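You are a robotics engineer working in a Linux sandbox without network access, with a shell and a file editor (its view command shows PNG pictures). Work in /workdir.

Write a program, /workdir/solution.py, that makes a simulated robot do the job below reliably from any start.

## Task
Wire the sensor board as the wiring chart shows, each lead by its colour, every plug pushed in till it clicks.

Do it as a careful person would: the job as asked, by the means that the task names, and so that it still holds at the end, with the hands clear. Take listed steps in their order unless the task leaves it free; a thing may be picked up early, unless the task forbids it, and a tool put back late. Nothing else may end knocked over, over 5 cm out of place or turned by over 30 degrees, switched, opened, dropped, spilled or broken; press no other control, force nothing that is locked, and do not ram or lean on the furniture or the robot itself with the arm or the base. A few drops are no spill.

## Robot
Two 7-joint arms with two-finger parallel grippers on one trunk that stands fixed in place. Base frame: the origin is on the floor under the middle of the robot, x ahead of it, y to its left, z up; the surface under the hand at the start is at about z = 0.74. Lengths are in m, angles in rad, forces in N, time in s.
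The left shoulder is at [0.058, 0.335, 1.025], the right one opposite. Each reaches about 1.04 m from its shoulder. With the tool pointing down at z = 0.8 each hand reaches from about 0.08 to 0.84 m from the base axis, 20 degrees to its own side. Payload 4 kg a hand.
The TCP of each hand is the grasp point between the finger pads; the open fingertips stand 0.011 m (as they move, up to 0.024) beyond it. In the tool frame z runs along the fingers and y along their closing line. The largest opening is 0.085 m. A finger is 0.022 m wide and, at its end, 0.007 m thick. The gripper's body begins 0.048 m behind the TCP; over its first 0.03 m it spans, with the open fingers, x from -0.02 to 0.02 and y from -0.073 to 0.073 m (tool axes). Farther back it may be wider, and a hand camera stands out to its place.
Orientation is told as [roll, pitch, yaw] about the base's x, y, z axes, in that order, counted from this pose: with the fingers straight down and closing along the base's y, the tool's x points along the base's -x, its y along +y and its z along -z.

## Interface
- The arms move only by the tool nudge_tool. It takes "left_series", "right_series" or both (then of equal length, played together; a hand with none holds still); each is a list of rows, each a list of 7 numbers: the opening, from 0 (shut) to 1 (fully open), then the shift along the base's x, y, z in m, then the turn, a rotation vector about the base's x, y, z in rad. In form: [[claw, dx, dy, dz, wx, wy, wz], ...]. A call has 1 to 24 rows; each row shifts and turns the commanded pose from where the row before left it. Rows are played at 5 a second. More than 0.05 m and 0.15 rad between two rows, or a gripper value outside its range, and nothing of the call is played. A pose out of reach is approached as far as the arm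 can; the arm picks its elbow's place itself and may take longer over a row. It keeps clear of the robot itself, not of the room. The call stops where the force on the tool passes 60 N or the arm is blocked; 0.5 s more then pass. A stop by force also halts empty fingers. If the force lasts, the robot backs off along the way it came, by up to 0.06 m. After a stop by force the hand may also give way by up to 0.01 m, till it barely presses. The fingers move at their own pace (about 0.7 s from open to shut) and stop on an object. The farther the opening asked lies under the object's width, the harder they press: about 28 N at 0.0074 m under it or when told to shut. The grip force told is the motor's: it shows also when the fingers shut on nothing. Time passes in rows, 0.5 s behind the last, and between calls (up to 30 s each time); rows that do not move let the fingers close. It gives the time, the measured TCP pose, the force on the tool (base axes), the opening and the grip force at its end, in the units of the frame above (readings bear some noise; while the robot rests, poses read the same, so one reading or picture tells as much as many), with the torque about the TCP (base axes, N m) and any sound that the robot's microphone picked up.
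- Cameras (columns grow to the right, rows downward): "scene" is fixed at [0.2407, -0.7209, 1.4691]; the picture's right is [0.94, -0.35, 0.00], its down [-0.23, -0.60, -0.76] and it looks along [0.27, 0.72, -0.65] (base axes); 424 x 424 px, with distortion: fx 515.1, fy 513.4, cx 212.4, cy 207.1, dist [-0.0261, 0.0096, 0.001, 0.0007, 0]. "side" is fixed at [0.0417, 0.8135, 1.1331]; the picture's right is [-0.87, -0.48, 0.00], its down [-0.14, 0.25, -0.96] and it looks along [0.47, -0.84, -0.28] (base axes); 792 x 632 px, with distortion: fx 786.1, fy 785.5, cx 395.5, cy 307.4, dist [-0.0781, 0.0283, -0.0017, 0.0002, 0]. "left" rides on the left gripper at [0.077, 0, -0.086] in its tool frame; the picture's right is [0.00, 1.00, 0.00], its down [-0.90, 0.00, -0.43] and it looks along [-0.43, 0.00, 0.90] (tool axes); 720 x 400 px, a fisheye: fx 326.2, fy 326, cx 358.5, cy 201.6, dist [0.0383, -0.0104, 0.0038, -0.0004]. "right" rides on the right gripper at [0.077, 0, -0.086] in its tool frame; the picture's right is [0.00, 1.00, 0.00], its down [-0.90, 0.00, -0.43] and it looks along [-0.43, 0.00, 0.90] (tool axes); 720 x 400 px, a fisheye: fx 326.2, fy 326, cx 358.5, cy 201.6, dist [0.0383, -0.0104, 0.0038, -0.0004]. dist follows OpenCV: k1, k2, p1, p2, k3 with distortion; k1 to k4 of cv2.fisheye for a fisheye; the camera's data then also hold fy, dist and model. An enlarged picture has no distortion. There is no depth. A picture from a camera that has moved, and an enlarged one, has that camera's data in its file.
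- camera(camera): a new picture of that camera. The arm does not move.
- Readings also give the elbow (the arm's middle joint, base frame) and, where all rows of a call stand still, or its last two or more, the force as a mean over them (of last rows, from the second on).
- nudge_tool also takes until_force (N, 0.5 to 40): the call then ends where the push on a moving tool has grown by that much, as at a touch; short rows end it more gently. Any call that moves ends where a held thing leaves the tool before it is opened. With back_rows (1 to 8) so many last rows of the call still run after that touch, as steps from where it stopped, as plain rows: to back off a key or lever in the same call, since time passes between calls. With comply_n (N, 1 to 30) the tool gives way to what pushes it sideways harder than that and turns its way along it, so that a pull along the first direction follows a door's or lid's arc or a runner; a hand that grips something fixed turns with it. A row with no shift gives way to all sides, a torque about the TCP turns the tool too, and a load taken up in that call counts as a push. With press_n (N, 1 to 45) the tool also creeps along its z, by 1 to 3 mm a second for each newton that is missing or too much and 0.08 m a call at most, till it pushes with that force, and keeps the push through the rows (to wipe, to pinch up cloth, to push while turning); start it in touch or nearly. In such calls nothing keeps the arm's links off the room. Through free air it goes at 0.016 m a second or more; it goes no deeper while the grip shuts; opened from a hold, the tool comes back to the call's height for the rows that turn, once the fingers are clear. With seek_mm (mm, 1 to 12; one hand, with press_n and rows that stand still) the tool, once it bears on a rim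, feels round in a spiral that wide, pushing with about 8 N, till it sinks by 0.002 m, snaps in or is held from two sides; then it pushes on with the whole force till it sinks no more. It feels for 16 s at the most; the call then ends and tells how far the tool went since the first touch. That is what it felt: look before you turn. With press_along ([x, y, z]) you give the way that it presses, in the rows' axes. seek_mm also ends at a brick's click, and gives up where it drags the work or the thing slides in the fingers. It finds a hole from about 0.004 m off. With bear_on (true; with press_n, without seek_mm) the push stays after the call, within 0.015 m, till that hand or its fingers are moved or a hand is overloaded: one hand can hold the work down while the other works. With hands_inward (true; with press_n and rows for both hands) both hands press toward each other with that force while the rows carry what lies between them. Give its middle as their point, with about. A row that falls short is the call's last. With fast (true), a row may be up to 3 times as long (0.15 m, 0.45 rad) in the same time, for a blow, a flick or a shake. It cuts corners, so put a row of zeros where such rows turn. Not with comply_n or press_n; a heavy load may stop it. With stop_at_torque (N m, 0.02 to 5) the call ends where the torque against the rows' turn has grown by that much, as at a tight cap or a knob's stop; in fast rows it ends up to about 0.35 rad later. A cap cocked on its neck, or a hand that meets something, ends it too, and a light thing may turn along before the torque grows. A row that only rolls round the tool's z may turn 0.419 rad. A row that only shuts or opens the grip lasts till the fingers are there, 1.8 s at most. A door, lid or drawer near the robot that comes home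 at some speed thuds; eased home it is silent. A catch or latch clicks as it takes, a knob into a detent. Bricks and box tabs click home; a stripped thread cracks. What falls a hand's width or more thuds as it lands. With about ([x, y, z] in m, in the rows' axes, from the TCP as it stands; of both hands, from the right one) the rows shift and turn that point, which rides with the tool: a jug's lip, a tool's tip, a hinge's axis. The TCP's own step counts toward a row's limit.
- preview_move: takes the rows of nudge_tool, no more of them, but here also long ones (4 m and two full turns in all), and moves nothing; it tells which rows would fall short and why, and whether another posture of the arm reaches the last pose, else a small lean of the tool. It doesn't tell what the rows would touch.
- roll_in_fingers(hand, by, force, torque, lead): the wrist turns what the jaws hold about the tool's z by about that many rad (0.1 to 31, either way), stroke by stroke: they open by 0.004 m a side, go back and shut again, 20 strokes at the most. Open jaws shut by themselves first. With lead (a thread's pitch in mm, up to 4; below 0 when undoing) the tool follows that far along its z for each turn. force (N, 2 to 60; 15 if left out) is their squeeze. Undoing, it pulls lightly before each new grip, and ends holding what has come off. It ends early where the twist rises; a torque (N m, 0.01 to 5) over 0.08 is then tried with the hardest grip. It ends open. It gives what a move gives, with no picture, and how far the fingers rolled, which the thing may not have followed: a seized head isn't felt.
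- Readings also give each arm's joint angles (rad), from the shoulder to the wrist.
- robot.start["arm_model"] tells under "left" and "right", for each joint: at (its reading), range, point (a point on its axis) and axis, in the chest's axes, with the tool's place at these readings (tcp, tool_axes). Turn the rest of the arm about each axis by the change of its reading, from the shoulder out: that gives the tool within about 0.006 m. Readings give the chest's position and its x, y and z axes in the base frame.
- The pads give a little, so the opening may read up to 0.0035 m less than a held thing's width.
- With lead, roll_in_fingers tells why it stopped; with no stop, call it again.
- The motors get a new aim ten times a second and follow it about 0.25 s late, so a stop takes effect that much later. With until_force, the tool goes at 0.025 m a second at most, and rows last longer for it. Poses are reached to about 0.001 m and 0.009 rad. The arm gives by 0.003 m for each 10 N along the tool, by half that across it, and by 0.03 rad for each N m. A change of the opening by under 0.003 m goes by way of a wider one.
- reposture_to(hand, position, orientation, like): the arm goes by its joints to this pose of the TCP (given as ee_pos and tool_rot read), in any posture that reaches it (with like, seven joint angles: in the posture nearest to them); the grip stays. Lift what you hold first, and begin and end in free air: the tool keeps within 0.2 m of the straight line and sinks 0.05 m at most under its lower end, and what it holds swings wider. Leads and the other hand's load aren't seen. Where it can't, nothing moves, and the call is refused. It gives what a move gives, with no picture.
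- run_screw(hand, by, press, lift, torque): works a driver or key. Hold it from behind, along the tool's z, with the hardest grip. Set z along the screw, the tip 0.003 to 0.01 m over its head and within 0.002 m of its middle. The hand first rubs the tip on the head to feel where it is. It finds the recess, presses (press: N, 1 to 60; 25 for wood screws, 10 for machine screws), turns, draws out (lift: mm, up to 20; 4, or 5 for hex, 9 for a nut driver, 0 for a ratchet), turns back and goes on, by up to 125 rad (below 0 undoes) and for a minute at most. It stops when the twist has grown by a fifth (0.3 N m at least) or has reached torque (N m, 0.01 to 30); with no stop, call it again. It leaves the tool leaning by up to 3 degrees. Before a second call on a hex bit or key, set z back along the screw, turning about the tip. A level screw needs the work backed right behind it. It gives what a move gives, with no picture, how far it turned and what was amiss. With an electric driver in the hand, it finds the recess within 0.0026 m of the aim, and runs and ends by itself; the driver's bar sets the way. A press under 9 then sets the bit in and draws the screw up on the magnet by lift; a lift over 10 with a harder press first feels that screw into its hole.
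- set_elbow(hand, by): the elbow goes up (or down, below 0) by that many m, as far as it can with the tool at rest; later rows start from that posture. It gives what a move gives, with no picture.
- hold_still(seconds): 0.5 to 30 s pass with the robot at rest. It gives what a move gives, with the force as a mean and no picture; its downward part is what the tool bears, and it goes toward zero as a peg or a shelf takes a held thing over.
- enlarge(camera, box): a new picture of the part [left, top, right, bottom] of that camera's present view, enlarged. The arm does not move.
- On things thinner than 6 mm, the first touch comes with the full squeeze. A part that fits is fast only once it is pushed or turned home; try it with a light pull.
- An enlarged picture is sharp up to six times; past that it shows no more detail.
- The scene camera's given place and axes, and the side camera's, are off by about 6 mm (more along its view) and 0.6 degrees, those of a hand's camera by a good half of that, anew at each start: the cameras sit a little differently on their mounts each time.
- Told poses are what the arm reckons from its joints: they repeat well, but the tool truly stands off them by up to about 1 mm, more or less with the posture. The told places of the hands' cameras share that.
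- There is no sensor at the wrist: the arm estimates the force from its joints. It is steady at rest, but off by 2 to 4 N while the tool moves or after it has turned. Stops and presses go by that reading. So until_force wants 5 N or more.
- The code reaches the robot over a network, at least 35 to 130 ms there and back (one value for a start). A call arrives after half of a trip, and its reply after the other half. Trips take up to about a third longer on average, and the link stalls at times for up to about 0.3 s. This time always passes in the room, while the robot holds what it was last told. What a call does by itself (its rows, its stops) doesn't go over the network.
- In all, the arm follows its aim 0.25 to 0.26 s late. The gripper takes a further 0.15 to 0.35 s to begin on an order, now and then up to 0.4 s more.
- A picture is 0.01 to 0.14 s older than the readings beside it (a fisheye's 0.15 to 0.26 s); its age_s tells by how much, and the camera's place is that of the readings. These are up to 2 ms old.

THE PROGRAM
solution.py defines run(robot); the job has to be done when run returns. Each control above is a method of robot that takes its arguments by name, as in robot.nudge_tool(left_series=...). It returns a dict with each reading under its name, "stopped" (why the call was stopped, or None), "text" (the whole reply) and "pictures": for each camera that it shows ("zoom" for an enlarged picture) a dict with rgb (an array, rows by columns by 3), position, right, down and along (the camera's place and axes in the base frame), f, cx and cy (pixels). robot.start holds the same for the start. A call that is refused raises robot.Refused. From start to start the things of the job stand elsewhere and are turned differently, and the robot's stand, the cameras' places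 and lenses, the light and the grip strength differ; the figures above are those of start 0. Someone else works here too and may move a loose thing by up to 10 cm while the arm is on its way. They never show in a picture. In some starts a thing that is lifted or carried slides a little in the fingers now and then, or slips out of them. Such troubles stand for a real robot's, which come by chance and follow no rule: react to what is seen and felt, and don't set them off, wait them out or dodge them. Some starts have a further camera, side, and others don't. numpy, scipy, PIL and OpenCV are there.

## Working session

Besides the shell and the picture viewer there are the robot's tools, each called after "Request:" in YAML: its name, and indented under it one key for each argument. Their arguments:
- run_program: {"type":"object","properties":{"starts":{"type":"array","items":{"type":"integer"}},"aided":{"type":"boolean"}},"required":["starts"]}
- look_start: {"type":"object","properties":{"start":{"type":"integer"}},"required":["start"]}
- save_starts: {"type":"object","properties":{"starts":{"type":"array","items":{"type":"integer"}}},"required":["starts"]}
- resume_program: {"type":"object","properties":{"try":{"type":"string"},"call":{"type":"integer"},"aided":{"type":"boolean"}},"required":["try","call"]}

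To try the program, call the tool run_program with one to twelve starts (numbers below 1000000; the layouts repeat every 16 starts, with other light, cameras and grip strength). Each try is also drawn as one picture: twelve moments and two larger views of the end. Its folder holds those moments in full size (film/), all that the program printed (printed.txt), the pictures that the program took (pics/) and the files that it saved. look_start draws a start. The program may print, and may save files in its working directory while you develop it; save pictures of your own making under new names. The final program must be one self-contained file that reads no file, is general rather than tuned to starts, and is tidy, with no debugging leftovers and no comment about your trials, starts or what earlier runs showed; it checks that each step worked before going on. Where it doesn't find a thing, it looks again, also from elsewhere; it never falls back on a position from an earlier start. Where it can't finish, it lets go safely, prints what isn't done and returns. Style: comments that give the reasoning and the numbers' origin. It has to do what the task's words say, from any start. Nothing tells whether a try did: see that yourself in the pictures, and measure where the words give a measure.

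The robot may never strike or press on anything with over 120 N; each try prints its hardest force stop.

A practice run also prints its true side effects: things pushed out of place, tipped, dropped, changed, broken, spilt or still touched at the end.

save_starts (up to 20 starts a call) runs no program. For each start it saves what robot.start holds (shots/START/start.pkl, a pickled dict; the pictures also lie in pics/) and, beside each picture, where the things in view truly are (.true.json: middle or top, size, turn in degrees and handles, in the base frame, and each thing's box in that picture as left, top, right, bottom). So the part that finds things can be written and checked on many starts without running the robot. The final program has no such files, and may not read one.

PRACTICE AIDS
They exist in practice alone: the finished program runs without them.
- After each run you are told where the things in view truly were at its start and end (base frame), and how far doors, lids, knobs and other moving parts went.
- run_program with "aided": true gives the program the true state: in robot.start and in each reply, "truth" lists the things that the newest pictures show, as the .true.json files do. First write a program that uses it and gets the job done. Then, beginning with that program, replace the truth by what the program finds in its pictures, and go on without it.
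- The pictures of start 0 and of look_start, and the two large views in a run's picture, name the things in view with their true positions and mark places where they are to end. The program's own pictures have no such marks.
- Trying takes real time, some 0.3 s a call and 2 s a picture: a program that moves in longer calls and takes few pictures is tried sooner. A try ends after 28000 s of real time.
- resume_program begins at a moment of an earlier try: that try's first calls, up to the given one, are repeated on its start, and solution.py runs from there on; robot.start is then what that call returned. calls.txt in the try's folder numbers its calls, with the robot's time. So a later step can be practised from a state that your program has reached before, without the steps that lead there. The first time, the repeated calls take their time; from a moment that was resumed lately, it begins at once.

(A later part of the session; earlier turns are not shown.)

```bash
cd /workdir && sed -n 1,260p src/i_job.py
```

```text
# ---------------------------------------------------------------- the job

# Ten plugs need ten steps; the rest is for clearing the way and for setbacks.
MOST_STEPS = 80
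# If this many of the best poses are out of reach, the others will be too.
MOST_PREVIEWS = 12
# A plugged cable lies in a loop that reaches this far from the board.
LOOP_DEPTH = 0.27
# A latch takes at about 13 N, and the force reading may be off by 8 N. The arm
# gives under that push, so it aims this far beyond the plug's seat.
PUSH, OVERTRAVEL = 22.0, 0.017
# A latch lets go at 12 N; a loose lead that is dragged needs far less than this.
TUG = 8.0
# Held this high by one plug, a lead hangs clear of the table.
HOIST = 0.71
# Camera places for the overview, as (before the board, to the hand's side). From
# 0.41 m up each shows half the table from its front edge to the rail.
LOOKOUTS = ((0.32, 0.16), (0.28, 0.24), (0.3, 0.15))


class Job:
    """Looks over the table, does the most fitting step, and looks again. A step
    either plugs one plug in or shifts one to where it can be gripped."""

    def __init__(self, arms, survey):
        self.arms, self.board, self.leads, self.sockets = arms, survey.board, survey.leads, survey.sockets
        self.table = None
        # For each socket that holds its plug: the hand and the pose that clicked it home.
        self.plugged = {}
        # Plugs pushed home once more since leads were last moved.
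        self.pressed = set()
        self.holding = {}
        # As (lead, place): where a step was begun in vain, and where no plug was after all.
        self.balked, self.phantoms = [], []
        # Steps since a lead's last plug went in, and setbacks in a row.
        self.detours = Counter()
        self.setbacks = 0

    def open_sockets(self):
        return [name for name in self.sockets if name not in self.plugged]

    def free_sockets(self, lead):
        return [name for name in lead.sockets if name not in self.plugged]

    def seated(self, lead=None):
        return [self.sockets[name] for name in self.plugged if lead is None or name in lead.sockets]

    def anchor(self, lead):
        """Where the cable leaves the lead's seated plug, if it has one."""
        for socket in self.seated(lead):
            return socket - (PLUG_LENGTH - SEATED_DEPTH) * self.board.inward
        return None

    # ---- looking

    def look_over(self):
        """After a setback the table is seen from elsewhere."""
        arms, board, views = self.arms, self.board, []
        front, aside = LOOKOUTS[self.setbacks % len(LOOKOUTS)]
        for hand in sorted(HANDS, key=lambda h: SIDE[h] * board.leftward(arms.pose(h)[0])):
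            arms.flip(hand)
            place = board.point(front, aside * SIDE[hand], TABLE_Z + 0.41)
            arms.move(hand, camera_pose(place, tool_rot(board.yaw)), opening=MAX_OPENING, settle=True)
            views.append(arms.look(hand))
        self.table = Table(views, board, {lead: self.seated(lead) for lead in self.leads}, self.phantoms)

    def check_seated(self):
        """Look closely at the block and at each side's devices. Plugs that have
        come out are forgotten; the sockets of those that stand out are returned."""
        arms, board, proud = self.arms, self.board, []
        for left in (DEVICES_AT, 0.0, -DEVICES_AT):
            near = [(lead, name) for lead in self.leads for name in lead.sockets if name in self.plugged
                    and abs(board.leftward(self.sockets[name]) - left) <= DEVICES_AT / 2]
            hand = HANDS[int(board.point(0, left, 0)[1] < 0)]
            if near:
                look_at_face(arms, hand, board, left)
            for lead, name in near:
                seen = arms.zoom(hand, self.sockets[name], 150), board, lead, self.sockets[name]
                if not shows_plugged(*seen):
                    print(f"{lead.name}: has come out of {name}.")
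                    del self.plugged[name]
                elif name not in self.pressed and not shows_home(*seen):
                    proud.append(name)
        return proud

    def push_home(self, name):
        """Take a plug in its socket again and push till it stops. The grip is 6 mm
        farther back than before, so that the fingers stay off the board, and
        6 mm deeper, since a plug that stands out sags."""
        arms, board = self.arms, self.board
        hand, (tcp, rot) = self.plugged[name]
        pose = tcp + 0.006 * (rot[:, 2] - board.inward), rot
        arms.park(other(hand))
        arms.move(hand, raised(pose, 0.14), raised(pose, 0.055), opening=NARROW)
        self.descend(hand, pose, NARROW)
        arms.grip(hand, 0.0)
        if arms.width(hand) < 0.011 or not arms.feel(hand, (0.006 + OVERTRAVEL) * board.inward, PUSH):
            raise Setback(f"the plug in {name} could not be pushed home")
        self.pressed.add(name)
        print(f"The plug in {name} is pushed home once more.")
        self.let_go(hand)

    # ---- choosing; a cost of 1 is about the bother of one more step

    def lead_cost(self, lead):
        """A begun lead is finished first. Then comes the lead most at risk: near the
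        board the seated plugs will bar the way to it, and near the table's edge it
        may be pushed off. It waits if its loop would lie on other leads' plugs."""
        board, plugs = self.board, self.table.plugs
        if len(self.free_sockets(lead)) == 1:
            return 0.7 * self.detours[lead] - 8
        right, left = sorted(board.leftward(self.sockets[name]) for name in lead.sockets)
        covered = sum(excess(LOOP_DEPTH - board.front(plug.tip)) for each in self.leads if each is not lead
                      for plug in plugs[each] if right - 0.04 < board.leftward(body_of(plug)) < left + 0.04)
        fronts = [board.front(body_of(plug)) for plug in plugs[lead]] or [0.2]
        return self.detours[lead] + 30 * min(max(fronts), 2 * (TABLE_DEPTH + 0.02 - max(fronts))) + 9 * covered

    def doubt(self, lead, point):
        return sum(each is lead and np.linalg.norm(place - point) < 0.02 for each, place in self.balked)

    def choices(self, lead):
        """(cost, step) for all that may be done for this lead. A step returns
        False if it proves out of reach before it begins."""
        free = self.free_sockets(lead)
        loose = self.table.plugs[lead]
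        # Shifting grows dearer each time, so that a doubtful grip gets its close look in the end.
        shift_cost = 3.0 + 0.4 * self.detours[lead]
        if len(loose) < len(free):
            yield shift_cost + 1, partial(self.shift, lead, None)
        landings = {(hand, name): self.landing(hand, lead, name) for hand in HANDS for name in free}
        for plug in loose:
            yield shift_cost + 0.5 * self.doubt(lead, body_of(plug)), partial(self.shift, lead, plug)
            way = way_in(self.board, self.seated(), handle_on(plug, GRIPS_AT[0]))
            if way is None:
                continue
            poses, handle = way
            held = into_tool(plug_at(handle), poses[-1])
            crowded = all(self.table.access(lead, handle_on(plug, at)).risk for at in GRIPS_AT)
            cost = 3 * crowded + 4 * self.doubt(lead, body_of(plug)) + 0.7 * (len(poses) > 1)
            for (hand, name), (bother, landing) in landings.items():
                roll = self.roll_for(hand, held, self.sockets[name])
                home = holding_pose(held, self.sockets[name], self.board.yaw, roll)
                effort = max(strain(hand, poses[0]), strain(hand, poses[-1])) + strain(hand, home) + 2 * abs(roll)
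                if effort < 4:
                    nearness = 0.1 * abs(self.sockets[name][1] - SIDE[hand] * SHOULDER[1])
                    yield cost + bother + 0.5 * effort + nearness, partial(self.plug_in, hand, lead, plug, name, landing)

    def awkwardness(self, tips, axes, sockets):
        """The cost of plugs lying so, if one of these sockets is to have them. The
        fingers want 30 mm round a plug, and the hand 100 mm to the board."""
        board = self.board
        points = tips - np.array([0.005, BODY_AT, PLUG_LENGTH])[:, None, None] * axes
        cost = 40 * excess(0.03 - self.table.room(points)).sum(0)
        cost += 15 * (excess(0.1 - board.front(points)) + excess(board.front(points) - 0.26)).sum(0)
        able = [hand for hand in HANDS for socket in sockets
                if strain_at(hand, socket + 0.32 * UP - 0.09 * board.inward, board.yaw) < 1] or HANDS
        wrists = points[1] + 0.32 * UP - 0.06 * axes
        return cost + np.min([strain_at(hand, wrists, np.arctan2(axes[:, 1], axes[:, 0])) for hand in able], 0)

    def landing(self, hand, lead, name):
        """Where the lead's other plug is set down on the way to this socket, and
        what that costs; nowhere if it is seated already."""
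        rest = [self.sockets[each] for each in self.free_sockets(lead) if each != name]
        if not rest:
            return 0.0, None
        board, socket = self.board, self.sockets[name]
        spots = np.array([board.point(*place, LYING_Z) for place in grid((0.16, 0.19, 0.22), np.arange(-0.5, 0.51, 0.02))])
        away = (spots - socket) * [1, 1, 0]
        # From 0.5 m off the cable comes to lie nearly straight; nearer it would coil.
        cost = 7 * np.abs(np.linalg.norm(away, axis=1) - 0.5) + 0.2 * self.awkwardness(spots, unit(away), rest)
        cost += 3 * np.linalg.norm(spots - rest[0], axis=1)
        cost += 15 * excess(np.linalg.norm((spots - mirrored(SHOULDER, hand))[:, :2], axis=1) - 0.68)
        for plug in (plug for each in self.leads if each is not lead for plug in self.table.plugs[each]):
            cost += 8 * excess(0.12 - np.linalg.norm(spots - 0.06 * unit(away) - body_of(plug), axis=1))
        return cost.min() - 0.7, spots[cost.argmin()]

    def roll_for(self, hand, held, socket):
        """The plug is round, so the hand may lean about it toward its own
        shoulder; this brings far sockets within comfortable reach."""
        for roll in np.arange(0, 0.41, 0.1) * -SIDE[hand]:
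            if strain(hand, holding_pose(held, socket, self.board.yaw, roll)) < 0.5:
                break
        return roll

    # ---- taking hold

    def hover(self, hand, lead, pose, handle):
        """From 55 mm over the grip, and 36 mm open, the camera sees where the fingers
        will land. Things may have been moved since the overview, so only this
        picture is trusted."""
        self.balked.append((lead, handle.point))
        self.arms.move(hand, raised(pose, 0.14), raised(pose, 0.055), opening=0.036, settle=True)
        return self.arms.zoom(hand, handle.point, 220)

    def measure(self, lead, plug, view):
        measured = fit_lying_plug(view, lead.colour, plug)
        if measured is None:
            self.phantoms.append((lead, body_of(plug)))
            raise Setback(f"no plug of {lead.name} is plainly there")
        return measured

    def clearest(self, lead, handles, view, patience):
        """The first of the handles that the fingers can take most freely. Once
        that many steps (patience) have not helped, more is risked with each."""
        best = min((self.table.access(lead, each, view) for each in handles), key=lambda h: (h.risk, h.gap), default=None)
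        if best is None or best.risk > 0.7 * excess(self.detours[lead] - patience):
            raise Setback(f"{lead.name} has no room for the fingers there")
        return best

    def descend(self, hand, pose, opening, spare=0.0):
        """Ending 2.5 mm short, or that much (spare) more, does no harm."""
        arms = self.arms
        arms.grip(hand, opening)
        arms.move(hand, raised(pose, 0.022), step=0.015)
        stopped = arms.feel(hand, pose[0] - arms.pose(hand)[0], 12.0, 0.005)
        short = arms.pose(hand)[0][2] - pose[0][2]
        if short > 0.0025 + spare:
            raise Setback("the fingers met something on their way down")
        if stopped and spare:
            arms.move(hand, raised(arms.pose(hand), 0.0006))

    def squeeze(self, hand, lead, handle, spare=0.0):
        """Pads give up to 3.5 mm: a plug reads 14 to 15 mm, a cable 1 to 5."""
        self.arms.grip(hand, 0.0)
        width = self.arms.width(hand)
        if not -0.0035 < width - 2 * handle.radius < 0.0012 + spare:
            raise Setback(f"the fingers shut to {1000 * width:.1f} mm on {lead.name}")
        self.holding[hand] = lead

    def drawn_back(self, pose, axis, *distances):
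        """The first move with a lead in the fingers. Drawn back, a plug slips out from
        under what lies or hangs over it; lifted at once, it would take that along."""
        for back in distances:
            drawn = pose[0] - back * axis + 0.01 * UP, pose[1]
            if self.board.front(drawn[0]) < 0.32 and clearance(self.board, self.seated(), drawn, CAGE) > 0.005:
                return drawn
        return raised(pose, 0.01)

    def let_go(self, hand):
        """Open by 3 mm a side, which keeps off the next port's plug, and draw back."""
        arms = self.arms
        if arms.opening[hand] < NARROW:
            arms.grip(hand, arms.width(hand) + 0.0065)
        self.holding.pop(hand, None)
        tcp, rot = arms.pose(hand)
        clear = tcp - 0.05 * rot[:, 2]
        arms.move(hand, (clear, rot), (clear - 0.02 * self.board.inward + 0.08 * UP, rot), step=0.025)

    # ---- plugging in

    def way_to_socket(self, hand, held, grip, socket, landing):
        """From the grip to 60 mm before the socket and 15 mm over it, where the
        camera sees the socket beyond the plug's nose."""
        board, roll = self.board, self.roll_for(hand, held, socket)
        over = holding_pose(held, socket - 0.075 * board.inward + 0.045 * UP, board.yaw, roll)
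        before = holding_pose(held, socket - 0.06 * board.inward + 0.015 * UP, board.yaw, roll)
        # The nose stands 23 mm beyond the pads.
        drawn = self.drawn_back(grip, out_of_tool(held, grip).axis, 0.025)
```

```bash
cd /workdir && sed -n 260,510p src/i_job.py; cat dev/hook.py; cat dev/build.sh
```

```text
        drawn = self.drawn_back(grip, out_of_tool(held, grip).axis, 0.025)
        up = raised(drawn, 0.07)
        way = [drawn, up]
        start, end = board.front(up[0]), board.front(over[0])
        if landing is not None:
            # A lead that lies under another would be hooked round it when its plugs are
            # carried back over it. So it is lifted out whole and laid down on top.
            foot = board.point(np.clip(start, 0.16, 0.22), board.leftward(up[0]), TABLE_Z)
            way += [aloft(hand, foot, 0.3), aloft(hand, foot, HOIST), aloft(hand, landing, HOIST),
                    aloft(hand, landing + 0.75 * (over[0] - landing), 0.42)]
        elif start > 0.21:
            # Turning swings the stiff cable out behind, so near the table's edge the turn waits.
            way.append((up[0] + (over[0] - up[0]) * (start - 0.19) / (start - end), up[1]))
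        return way + [over, before]

    def plug_in(self, hand, lead, plug, name, landing):
        arms, board, socket = self.arms, self.board, self.sockets[name]
        first = handle_on(plug, GRIPS_AT[0])
        poses, handle = way_in(board, self.seated(), first)
        held = into_tool(plug_at(handle), poses[-1])
        pushed = holding_pose(held, socket + 0.025 * board.inward, board.yaw, self.roll_for(hand, held, socket))
        arms.park(other(hand))
        if not arms.can_reach(hand, raised(poses[0], 0.14), *poses, *self.way_to_socket(hand, held, poses[-1], socket, landing), pushed):
            return False
        view = self.hover(hand, lead, poses[0], first)
        plug = self.measure(lead, plug, view)
        way = way_in(board, self.seated(), self.clearest(lead, [handle_on(plug, at) for at in GRIPS_AT], view, 6))
        if way is None:
            raise Setback(f"a plug of {lead.name} lies too near the board")
        poses, handle = way
        if len(poses) == 1:
            self.descend(hand, poses[0], opening_for(handle), spare_for(handle))
        else:
            self.descend(hand, poses[0], NARROW)
            arms.grip(hand, CAGE)
            arms.move(hand, *poses[1:], step=0.008, turn=0.08)
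        self.squeeze(hand, lead, handle)
        held = into_tool(plug_at(handle), arms.pose(hand))
        arms.move(hand, *self.way_to_socket(hand, held, arms.pose(hand), socket, landing), step=0.028, turn=0.12, settle=True)
        self.insert(hand, lead, name, held)
        self.plugged[name] = hand, arms.pose(hand)
        self.balked, self.phantoms = ([entry for entry in each if entry[0] is not lead] for each in (self.balked, self.phantoms))
        self.detours[lead] = 0
        print(f"{lead.name}: clicked into {name}.")
        self.let_go(hand)
        return True

    def insert(self, hand, lead, name, held):
        arms, board, socket = self.arms, self.board, self.sockets[name]
        aim = socket
        # A socket forgives about 1.7 mm. The nose's height is what one camera tells
        # least well, so after two misses the aim goes higher, then lower.
        for higher in (0.0, 0.0, 0.0014, -0.0014):
            pose = arms.pose(hand)
            guess = out_of_tool(held, pose)
            view = arms.zoom(hand, guess.tip - 0.012 * board.inward, 150)
            # The plug may have slid or tipped in the fingers, or be gone.
            plug = fit_held_plug(view, lead.colour, guess)
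            if arms.width(hand) < 0.011 or plug.score < 0.5:
                raise Setback(f"the plug of {lead.name} is not squarely in the fingers")
            held = into_tool(plug, pose)
            # Seen in the same picture as the plug, the socket shares the camera's error.
            aim = next((point for point, _ in find_sockets(view, board, socket, 0.005, 0.005)), aim)
            roll = self.roll_for(hand, held, socket)

            def at(front, up=0.0):
                return holding_pose(held, aim - front * board.inward + (higher + up) * UP, board.yaw, roll)

            if clearance(board, [], at(-SEATED_DEPTH), CAGE) < 0.003:
                raise Setback(f"the plug of {lead.name} is held so that the hand would meet the board")
            arms.move(hand, at(0.02, 0.012), at(0.005), step=0.012)
            arms.heard("snap", "click")
            arms.feel(hand, at(-SEATED_DEPTH - OVERTRAVEL)[0] - arms.pose(hand)[0], PUSH)
            if arms.heard("snap", "click"):
                return
            arms.move(hand, at(0.02), at(0.06, 0.015), step=0.012, settle=True)
        raise Setback(f"the plug of {lead.name} did not click into {name}")

    # ---- shifting a plug that is covered, crowded, out of reach or over the edge

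    def shift(self, lead, plug):
        arms, board, table = self.arms, self.board, self.table
        handles, end = table.handles(lead, plug, self.anchor(lead))
        options = []
        for handle in handles:
            cost = 8 * handle.slack + 2 * (self.doubt(lead, handle.point) + handle.risk + table.access(lead, handle).risk)
            for facing in (1, -1):
                pose = pinch(handle, facing)
                if np.isfinite(cost) and clearance(board, self.seated(), pose, opening_for(handle)) > 0.006:
                    options += [(cost + 0.3 * (facing < 0) + strain(hand, pose), handle, facing, hand)
                                for hand in HANDS if strain(hand, pose) < 2]
        for _, handle, facing, hand in sorted(options, key=lambda option: option[0])[:MOST_PREVIEWS]:
            pose = pinch(handle, facing)
            arms.park(other(hand))
            if arms.can_reach(hand, raised(pose, 0.14), pose):
                break
        else:
            return False
        view = self.hover(hand, lead, pose, handle)
        if handle.radius == PLUG_RADIUS:
            near = [handle_on(self.measure(lead, plug, view), handle.slack)]
        else:
            near = cable_handles_near(view, lead, handle)
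        near = [each for each in near if clearance(board, self.seated(), pinch(each, facing), opening_for(each)) > 0.002]
        handle = self.clearest(lead, near, view, 1)
        self.descend(hand, pinch(handle, facing), opening_for(handle), spare_for(handle))
        # Another cable may come along, since the pull on it is watched.
        self.squeeze(hand, lead, handle, 2 * CABLE_RADIUS * bool(handle.risk))
        self.lay_down(hand, lead, handle, end, partial(pinch, facing=facing))
        print(f"{lead.name}: shifted by a hold {1000 * handle.slack:.0f} mm from its tip.")
        return True

    def resting_spots(self, lead, handle, end, lift):
        """Where to lay the handle so that its plug comes to lie in the open, best
        first, each with the highest point of the way there. With the plug's place
        (end) a long tail is dragged; without it, the tail is hoisted and laid down."""
        board, steps = self.board, np.arange(-0.26, 0.27, 0.02)
        dragged = handle.slack > STIFF_LENGTH and end is not None
        moves = grid(steps, steps, [0.0] if dragged else np.arange(-1.5, 1.6, 0.3))
        shifts, yaws = moves * [1, 1, 0], yaw_of(handle.axis) + moves[:, 2]
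        spots, facing = handle.point + shifts, np.c_[np.cos(yaws), np.sin(yaws), 0 * yaws]
        cost = 4 * np.linalg.norm(shifts, axis=1) + 0.5 * np.abs(moves[:, 2])
        if dragged:
            # The plug only follows once the cable is taut, straight toward the hand.
            # The last part is laid down on the move, so that it stays straight.
            tails = (end - spots) * [1, 1, 0] + 1e-6
            axes, tops = unit(tails), spots - 0.4 * shifts + lift * UP
            cost += 40 * excess(handle.slack + 0.05 - np.linalg.norm(tails, axis=1))
        else:
            # A cable that is pushed back springs forward again.
            axes, tops = facing, spots + excess(handle.slack - STIFF_LENGTH) * facing + lift * UP
            cost += 3 * excess(-shifts @ handle.axis)
        cost += self.awkwardness(spots + handle.slack * axes, axes, [self.sockets[name] for name in self.free_sockets(lead)])
        cost += 40 * excess(0.03 - self.table.room(spots))
        allowed = (board.front(spots) > 0.07) & (board.front(spots) < 0.29) & (np.abs(board.leftward(spots)) < 0.5)
        anchor = self.anchor(lead)
        if anchor is not None:
            # A seated plug pops out at 12 N, so its cable keeps 50 mm of slack.
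            reach = max(CABLE_LENGTH + PLUG_LENGTH - handle.slack - 0.05, np.linalg.norm(handle.point - anchor))
            allowed &= np.linalg.norm([spots - anchor, tops - anchor], axis=2).max(0) < reach
        return ((handle._replace(point=spots[i], axis=facing[i]), tops[i]) for i in np.argsort(cost) if allowed[i])

    def lay_down(self, hand, lead, handle, end, pose_for):
        """Carry the handle to a good spot, high enough that its plug clears other leads."""
        arms, board = self.arms, self.board
        if end is not None and not 0 < board.front(end) < TABLE_DEPTH:
            # A tail that hangs over the table's edge would slide back after a drag.
            end, lift = None, np.clip(handle.slack - 0.02, 0.065, 0.27)
        else:
            # Neither end of the cable is lifted by much more than half its length.
            lift = np.clip(0.065 + 0.5 * min(handle.slack - PLUG_LENGTH, CABLE_LENGTH - handle.slack), 0.065, 0.17)
        down = pose_for(handle)
        drawn = self.drawn_back(arms.pose(hand), handle.axis, min(handle.slack - 0.01, 0.06), 0.025)
        way = [drawn, raised(drawn, 0.055)]
        poses = ((pose_for(spot), top - spot.point) for spot, top in self.resting_spots(lead, handle, end, lift))
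        fit = ((pose, rise) for pose, rise in poses if strain(hand, pose) < 1.5 and clearance(board, self.seated(), pose, NARROW) > 0.01
               and abs(tool_angles(hand, pose[1])[0] - arms.angles(hand)[0]) < 2)
        for pose, rise in islice(fit, 0, 3 * MOST_PREVIEWS, 3):
            if arms.can_reach(hand, way[-1], (pose[0] + rise, pose[1]), pose):
                way, down = way + [(pose[0] + rise, pose[1])], pose
                break
        # As the arm sets off its force reading jumps, so the first 5 mm are not watched.
        arms.move(hand, (arms.pose(hand)[0] + 0.005 * unit(drawn[0] - arms.pose(hand)[0] + 0.02 * UP), drawn[1]))
        if arms.tow(hand, way + [raised(down, 0.02)], TUG):
            arms.feel(hand, -0.018 * UP, 10.0)
        else:
            # The cable is caught on another lead. Slacken it by 30 mm and lay it down there.
            print(f"{lead.name}: is caught, and is laid down early.")
            tcp, rot = arms.pose(hand)
            back = (pose_for(handle)[0] - tcp) * [1, 1, 0]
            arms.move(hand, (tcp + back * 0.03 / max(np.linalg.norm(back), 0.03), rot), step=0.015)
            arms.feel(hand, (down[0][2] + 0.002 - tcp[2]) * UP, 10.0, 0.01)
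        self.let_go(hand)

    def recover(self):
        """After a setback: lay down what is still held, and lift the hands clear."""
        arms, board = self.arms, self.board
        for hand in HANDS:
            tcp, rot = arms.pose(hand)
            lead = self.holding.pop(hand, None)
            if lead is not None and arms.width(hand) > 0.001 and tcp[2] > TABLE_Z + 0.04:
                tcp = tcp - excess(0.12 - board.front(tcp)) * board.inward
                arms.move(hand, (tcp, rot), step=0.015)
                handle = Handle(np.r_[tcp[:2], LYING_Z], heading(tool_angles(hand, rot)[0]), PLUG_RADIUS, GRIPS_AT[0], LOW_GAP)
                self.lay_down(hand, lead, handle, None, plug_grip)
            elif tcp[2] < TABLE_Z + 0.2:
                self.let_go(hand)

    # ---- the whole

    def advance(self):
        """Look over the table and do the cheapest step that is within reach."""
        self.look_over()
        choices = [(self.lead_cost(lead) + cost, lead, step) for lead in self.leads if self.free_sockets(lead)
                   for cost, step in self.choices(lead)]
        for _, lead, step in sorted(choices, key=lambda choice: choice[0]):
            self.detours[lead] += 1
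            if step():
                return
            self.detours[lead] -= 1
        raise Setback("no loose plug or cable is seen within reach")

    def wire(self):
        """True once every plug has clicked and is seen to be home in its socket."""
        for _ in range(MOST_STEPS):
            try:
                if self.setbacks:
                    self.recover()
                # A latch that lets go is heard to pop.
                proud = self.check_seated() if self.arms.heard("pop") or not self.open_sockets() else []
                if self.open_sockets():
                    self.pressed.clear()
                    self.advance()
                elif proud:
                    self.push_home(proud[self.setbacks % len(proud)])
                else:
                    return True
                self.setbacks = 0
            except (*SETBACKS, self.arms.robot.Refused) as setback:
                print(f"Setback: {setback}.")
                self.setbacks += 1
        return False

    def withdraw(self):
        """Leave nothing in the fingers, and both hands well clear of the work."""
        for action in (self.recover, *(partial(self.arms.park, hand) for hand in HANDS)):
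            try:
                action()
            except (*SETBACKS, self.arms.robot.Refused) as trouble:
                print(f"While withdrawing: {trouble}.")


def run(robot):
    arms = Arms(robot)
    survey = Survey(arms)
    try:
        survey.make()
    except (GiveUp, *SETBACKS, robot.Refused) as trouble:
        print(f"Nothing is wired: {trouble}.")
        return
    job = Job(arms, survey)
    done = job.wire()
    job.withdraw()
    if done:
        print("All leads are plugged in.")
    else:
        print("Not done: " + ", ".join(job.open_sockets() or ["the last check of the plugs"]) + ".")


# ==== DEV HOOK (not in the final file) ====
import time as _t, pickle as _pk, traceback as _tb
_LOG=[]; _N=[0]; _OUT=open('trace.txt','w'); _T0=_t.time()
def _f(x):
    if isinstance(x,Plug): return f"Plug(tip {np.round(x.tip,4).tolist()} yaw {np.degrees(yaw_of(x.axis)):.0f} pitch {np.degrees(np.arcsin(x.axis[2])):.1f} sc {x.score:.2f})"
    if isinstance(x,Handle): return f'H({np.round(x.point[:2],3).tolist()} yaw {np.degrees(yaw_of(x.axis)):.0f} s {x.slack:.3f}'+(f' risk {x.risk:.1f})' if x.risk else ')')
    if isinstance(x,Lead): return x.name
    if isinstance(x,View): return 'V'
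    if isinstance(x,np.ndarray): return str(np.round(x,4).tolist()) if x.size<20 else f'arr{x.shape}'
    if isinstance(x,(list,tuple)): return '['+', '.join(_f(y) for y in x)+']'
    if isinstance(x,dict): return '{'+', '.join(_f(k)+': '+_f(v) for k,v in x.items())+'}'
    if isinstance(x,(float,np.floating)): return f'{x:.4g}'
    return str(x)[:60]
def _w(*a): print(*a,file=_OUT,flush=True)
class _Spy:
    def __init__(s,r): s._r=r; s.start=r.start; s.Refused=r.Refused; _LOG.append(('start',{},s._strip(r.start)))
    def _strip(s,rep):
        return {k:({c:{a:b for a,b in p.items() if a!='rgb'} for c,p in v.items()} if k=='pictures' else v) for k,v in rep.items()}
    def __getattr__(s,name):
        def call(**kw):
            try: rep=getattr(s._r,name)(**kw)
            except s.Refused as e:
                _N[0]+=1; _w(_N[0],name,'REFUSED',e); raise
            _N[0]+=1; _LOG.append((name,kw,s._strip(rep)))
            h=kw.get('hand') or kw.get('camera') or ('left' if 'left_series' in kw else 'right')
            ex=[l[:150] for l in rep['text'].split('\n') if not l.startswith(('time','left_','right_','chest','taken')) and 'joints allow' not in l and 'its own' not in l]
            if h+'_ee_pos' in rep:
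                _w(_N[0],name[:5],h[0],f"t{rep['time']:.0f}",rep[h+'_ee_pos'],np.round(rep[h+'_tool_rot'],2).tolist(),'F',rep[h+'_ft_force'],'op',rep[h+'_opening'],'q',np.round(rep[h+'_joint angles'],1).tolist(),*ex)
            else: _w(_N[0],name[:7],h[0],*ex)
            return rep
        return call
def _trace(owner,name,args=True):
    fn=getattr(owner,name) if not isinstance(owner,dict) else owner[name]
    def g(*a,**k):
        r=fn(*a,**k)
        _w('   >',name,_f([x for x in a if isinstance(x,(str,Lead))]) if args else '','=',_f(r)[:900]); return r
    if isinstance(owner,dict): owner[name]=g
    else: setattr(owner,name,g)
def _pre(name):
    fn=getattr(Job,name)
    def g(self,*a,**k):
        _w('##',name,_f([x for x in a if not callable(x)])[:200]); return fn(self,*a,**k)
    setattr(Job,name,g)
for _n in ('plug_in','shift','squeeze','lay_down','recover','check_seated','push_home'): _pre(_n)
for _n in ('camera_offset','fit_lying_plug','fit_held_plug','match_names','pick_ports','shows_home','shows_plugged'): _trace(globals(),_n,False)
_lo=Job.look_over
def _look(self):
    _lo(self); b=self.board
    _w('   > table',' | '.join(l.name[-1]+': '+' '.join(f'{b.front(body_of(p))*1000:.0f}/{b.leftward(body_of(p))*1000:.0f}/{np.degrees(yaw_of(p.axis)):.0f}' for p in ps) for l,ps in self.table.plugs.items() if ps))
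    _pk.dump(dict(middle=b.middle,yaw=b.yaw,leads=[(l.name,tuple(l.colour),l.sockets) for l in self.leads],sockets=self.sockets),open('job.pkl','wb'))
Job.look_over=_look
_cl=Job.clearest
def _clear(self,lead,handles,view,p):
    _w('   > clutter',self.detours[lead],''.join(f'({a.risk:.1f})' if a.risk else 'H' if a.gap>.003 else 'o' for a in (self.table.access(lead,h,view) for h in handles[:14]))); return _cl(self,lead,handles,view,p)
Job.clearest=_clear
_play=Arms.play
def _pl(self,hand,rows,**o):
    if not _FILM or len(rows)<20 or self.opening[hand]>0 or o: return _play(self,hand,rows,**o)
    for i in range(0,len(rows),12):
        _play(self,hand,rows[i:i+12])
        if self.state['stopped']: return
        if _FILM[0]>0 and self.pose(hand)[0][2]>.95: self.robot.camera(camera='scene'); _FILM[0]-=1
_FILM=[24]; Arms.play=_pl
_fs=find_sockets
def find_sockets(view,board,around,hw,hh):
    r=_fs(view,board,around,hw,hh); _w('   > sockets',[(round(float(board.leftward(p)-board.leftward(around))*1000,1),round(float(p[2]-around[2])*1000,1),round(float(s),2)) for p,s in r]); return r
_print=print
def print(*a,**k):
    if 'file' not in k:
        _w('PRINT',*a); t=str(a[0])
        if t.startswith('Chart'): return
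        if 'clicked' in t: _print(t[5]+('p' if 'into port' in t else 'd'),end=' '); return
        if 'shifted' in t: _print(t[5]+'~'+t.split()[6],end=' '); return
        if 'is caught' in t: _print(f'[{_N[0]}caught]',end=' '); return
        if 'once more' in t: _print(f'[{_N[0]}home '+t.split()[-6]+('p' if 'in port' in t else 'd')+']',end=' '); return
        if t.startswith('Setback'):
            for k,v in (('no room','R'),('plainly','P'),('way down','D'),('slipped','slip'),('shut to','W'),('not click','NC'),('squarely','SQ'),('too near','NB'),('within reach','-'),('meet the board','MB'),('fell short','FS'),('not be pushed','NH')):
                if k in t: _print(f'[{_N[0]}{v}]',end=' '); return
            _print(f'[{_N[0]}'+t[8:].replace('the ','').replace('stopped','')[:58]+']',end=' '); return
    _print(*a,**k)
_run=run
def run(robot):
    try: _run(_Spy(robot))
    except Exception: _print(_tb.format_exc()); _w(_tb.format_exc())
    finally:
        _pk.dump(_LOG,open('log.pkl','wb')); _print('real s',round(_t.time()-_T0))
#!/bin/bash
# build.sh [dev]: concatenates src into solution.py; with "dev" appends the trace hook
cd /workdir
cat src/[a-z]_*.py > tmp/sol.py
cp tmp/sol.py solution.py
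if [ "$1" = dev ]; then cat dev/hook.py >> solution.py; fi
python3 -m py_compile solution.py
```

```bash
cd /workdir && sed -i 's/^_FILM=\[24\]; /_FILM=[]; /' dev/hook.py && grep -n "_FILM=" dev/hook.py && dev/build.sh dev && ls; ls runs 2>/dev/null | tail -5
```

```text
65:_FILM=[]; Arms.play=_pl
__pycache__
dev
old
pics
runs
shots
solution.py
src
start0
tmp
018_start54
019_start15
019_start37
019_start46
019_start51
```

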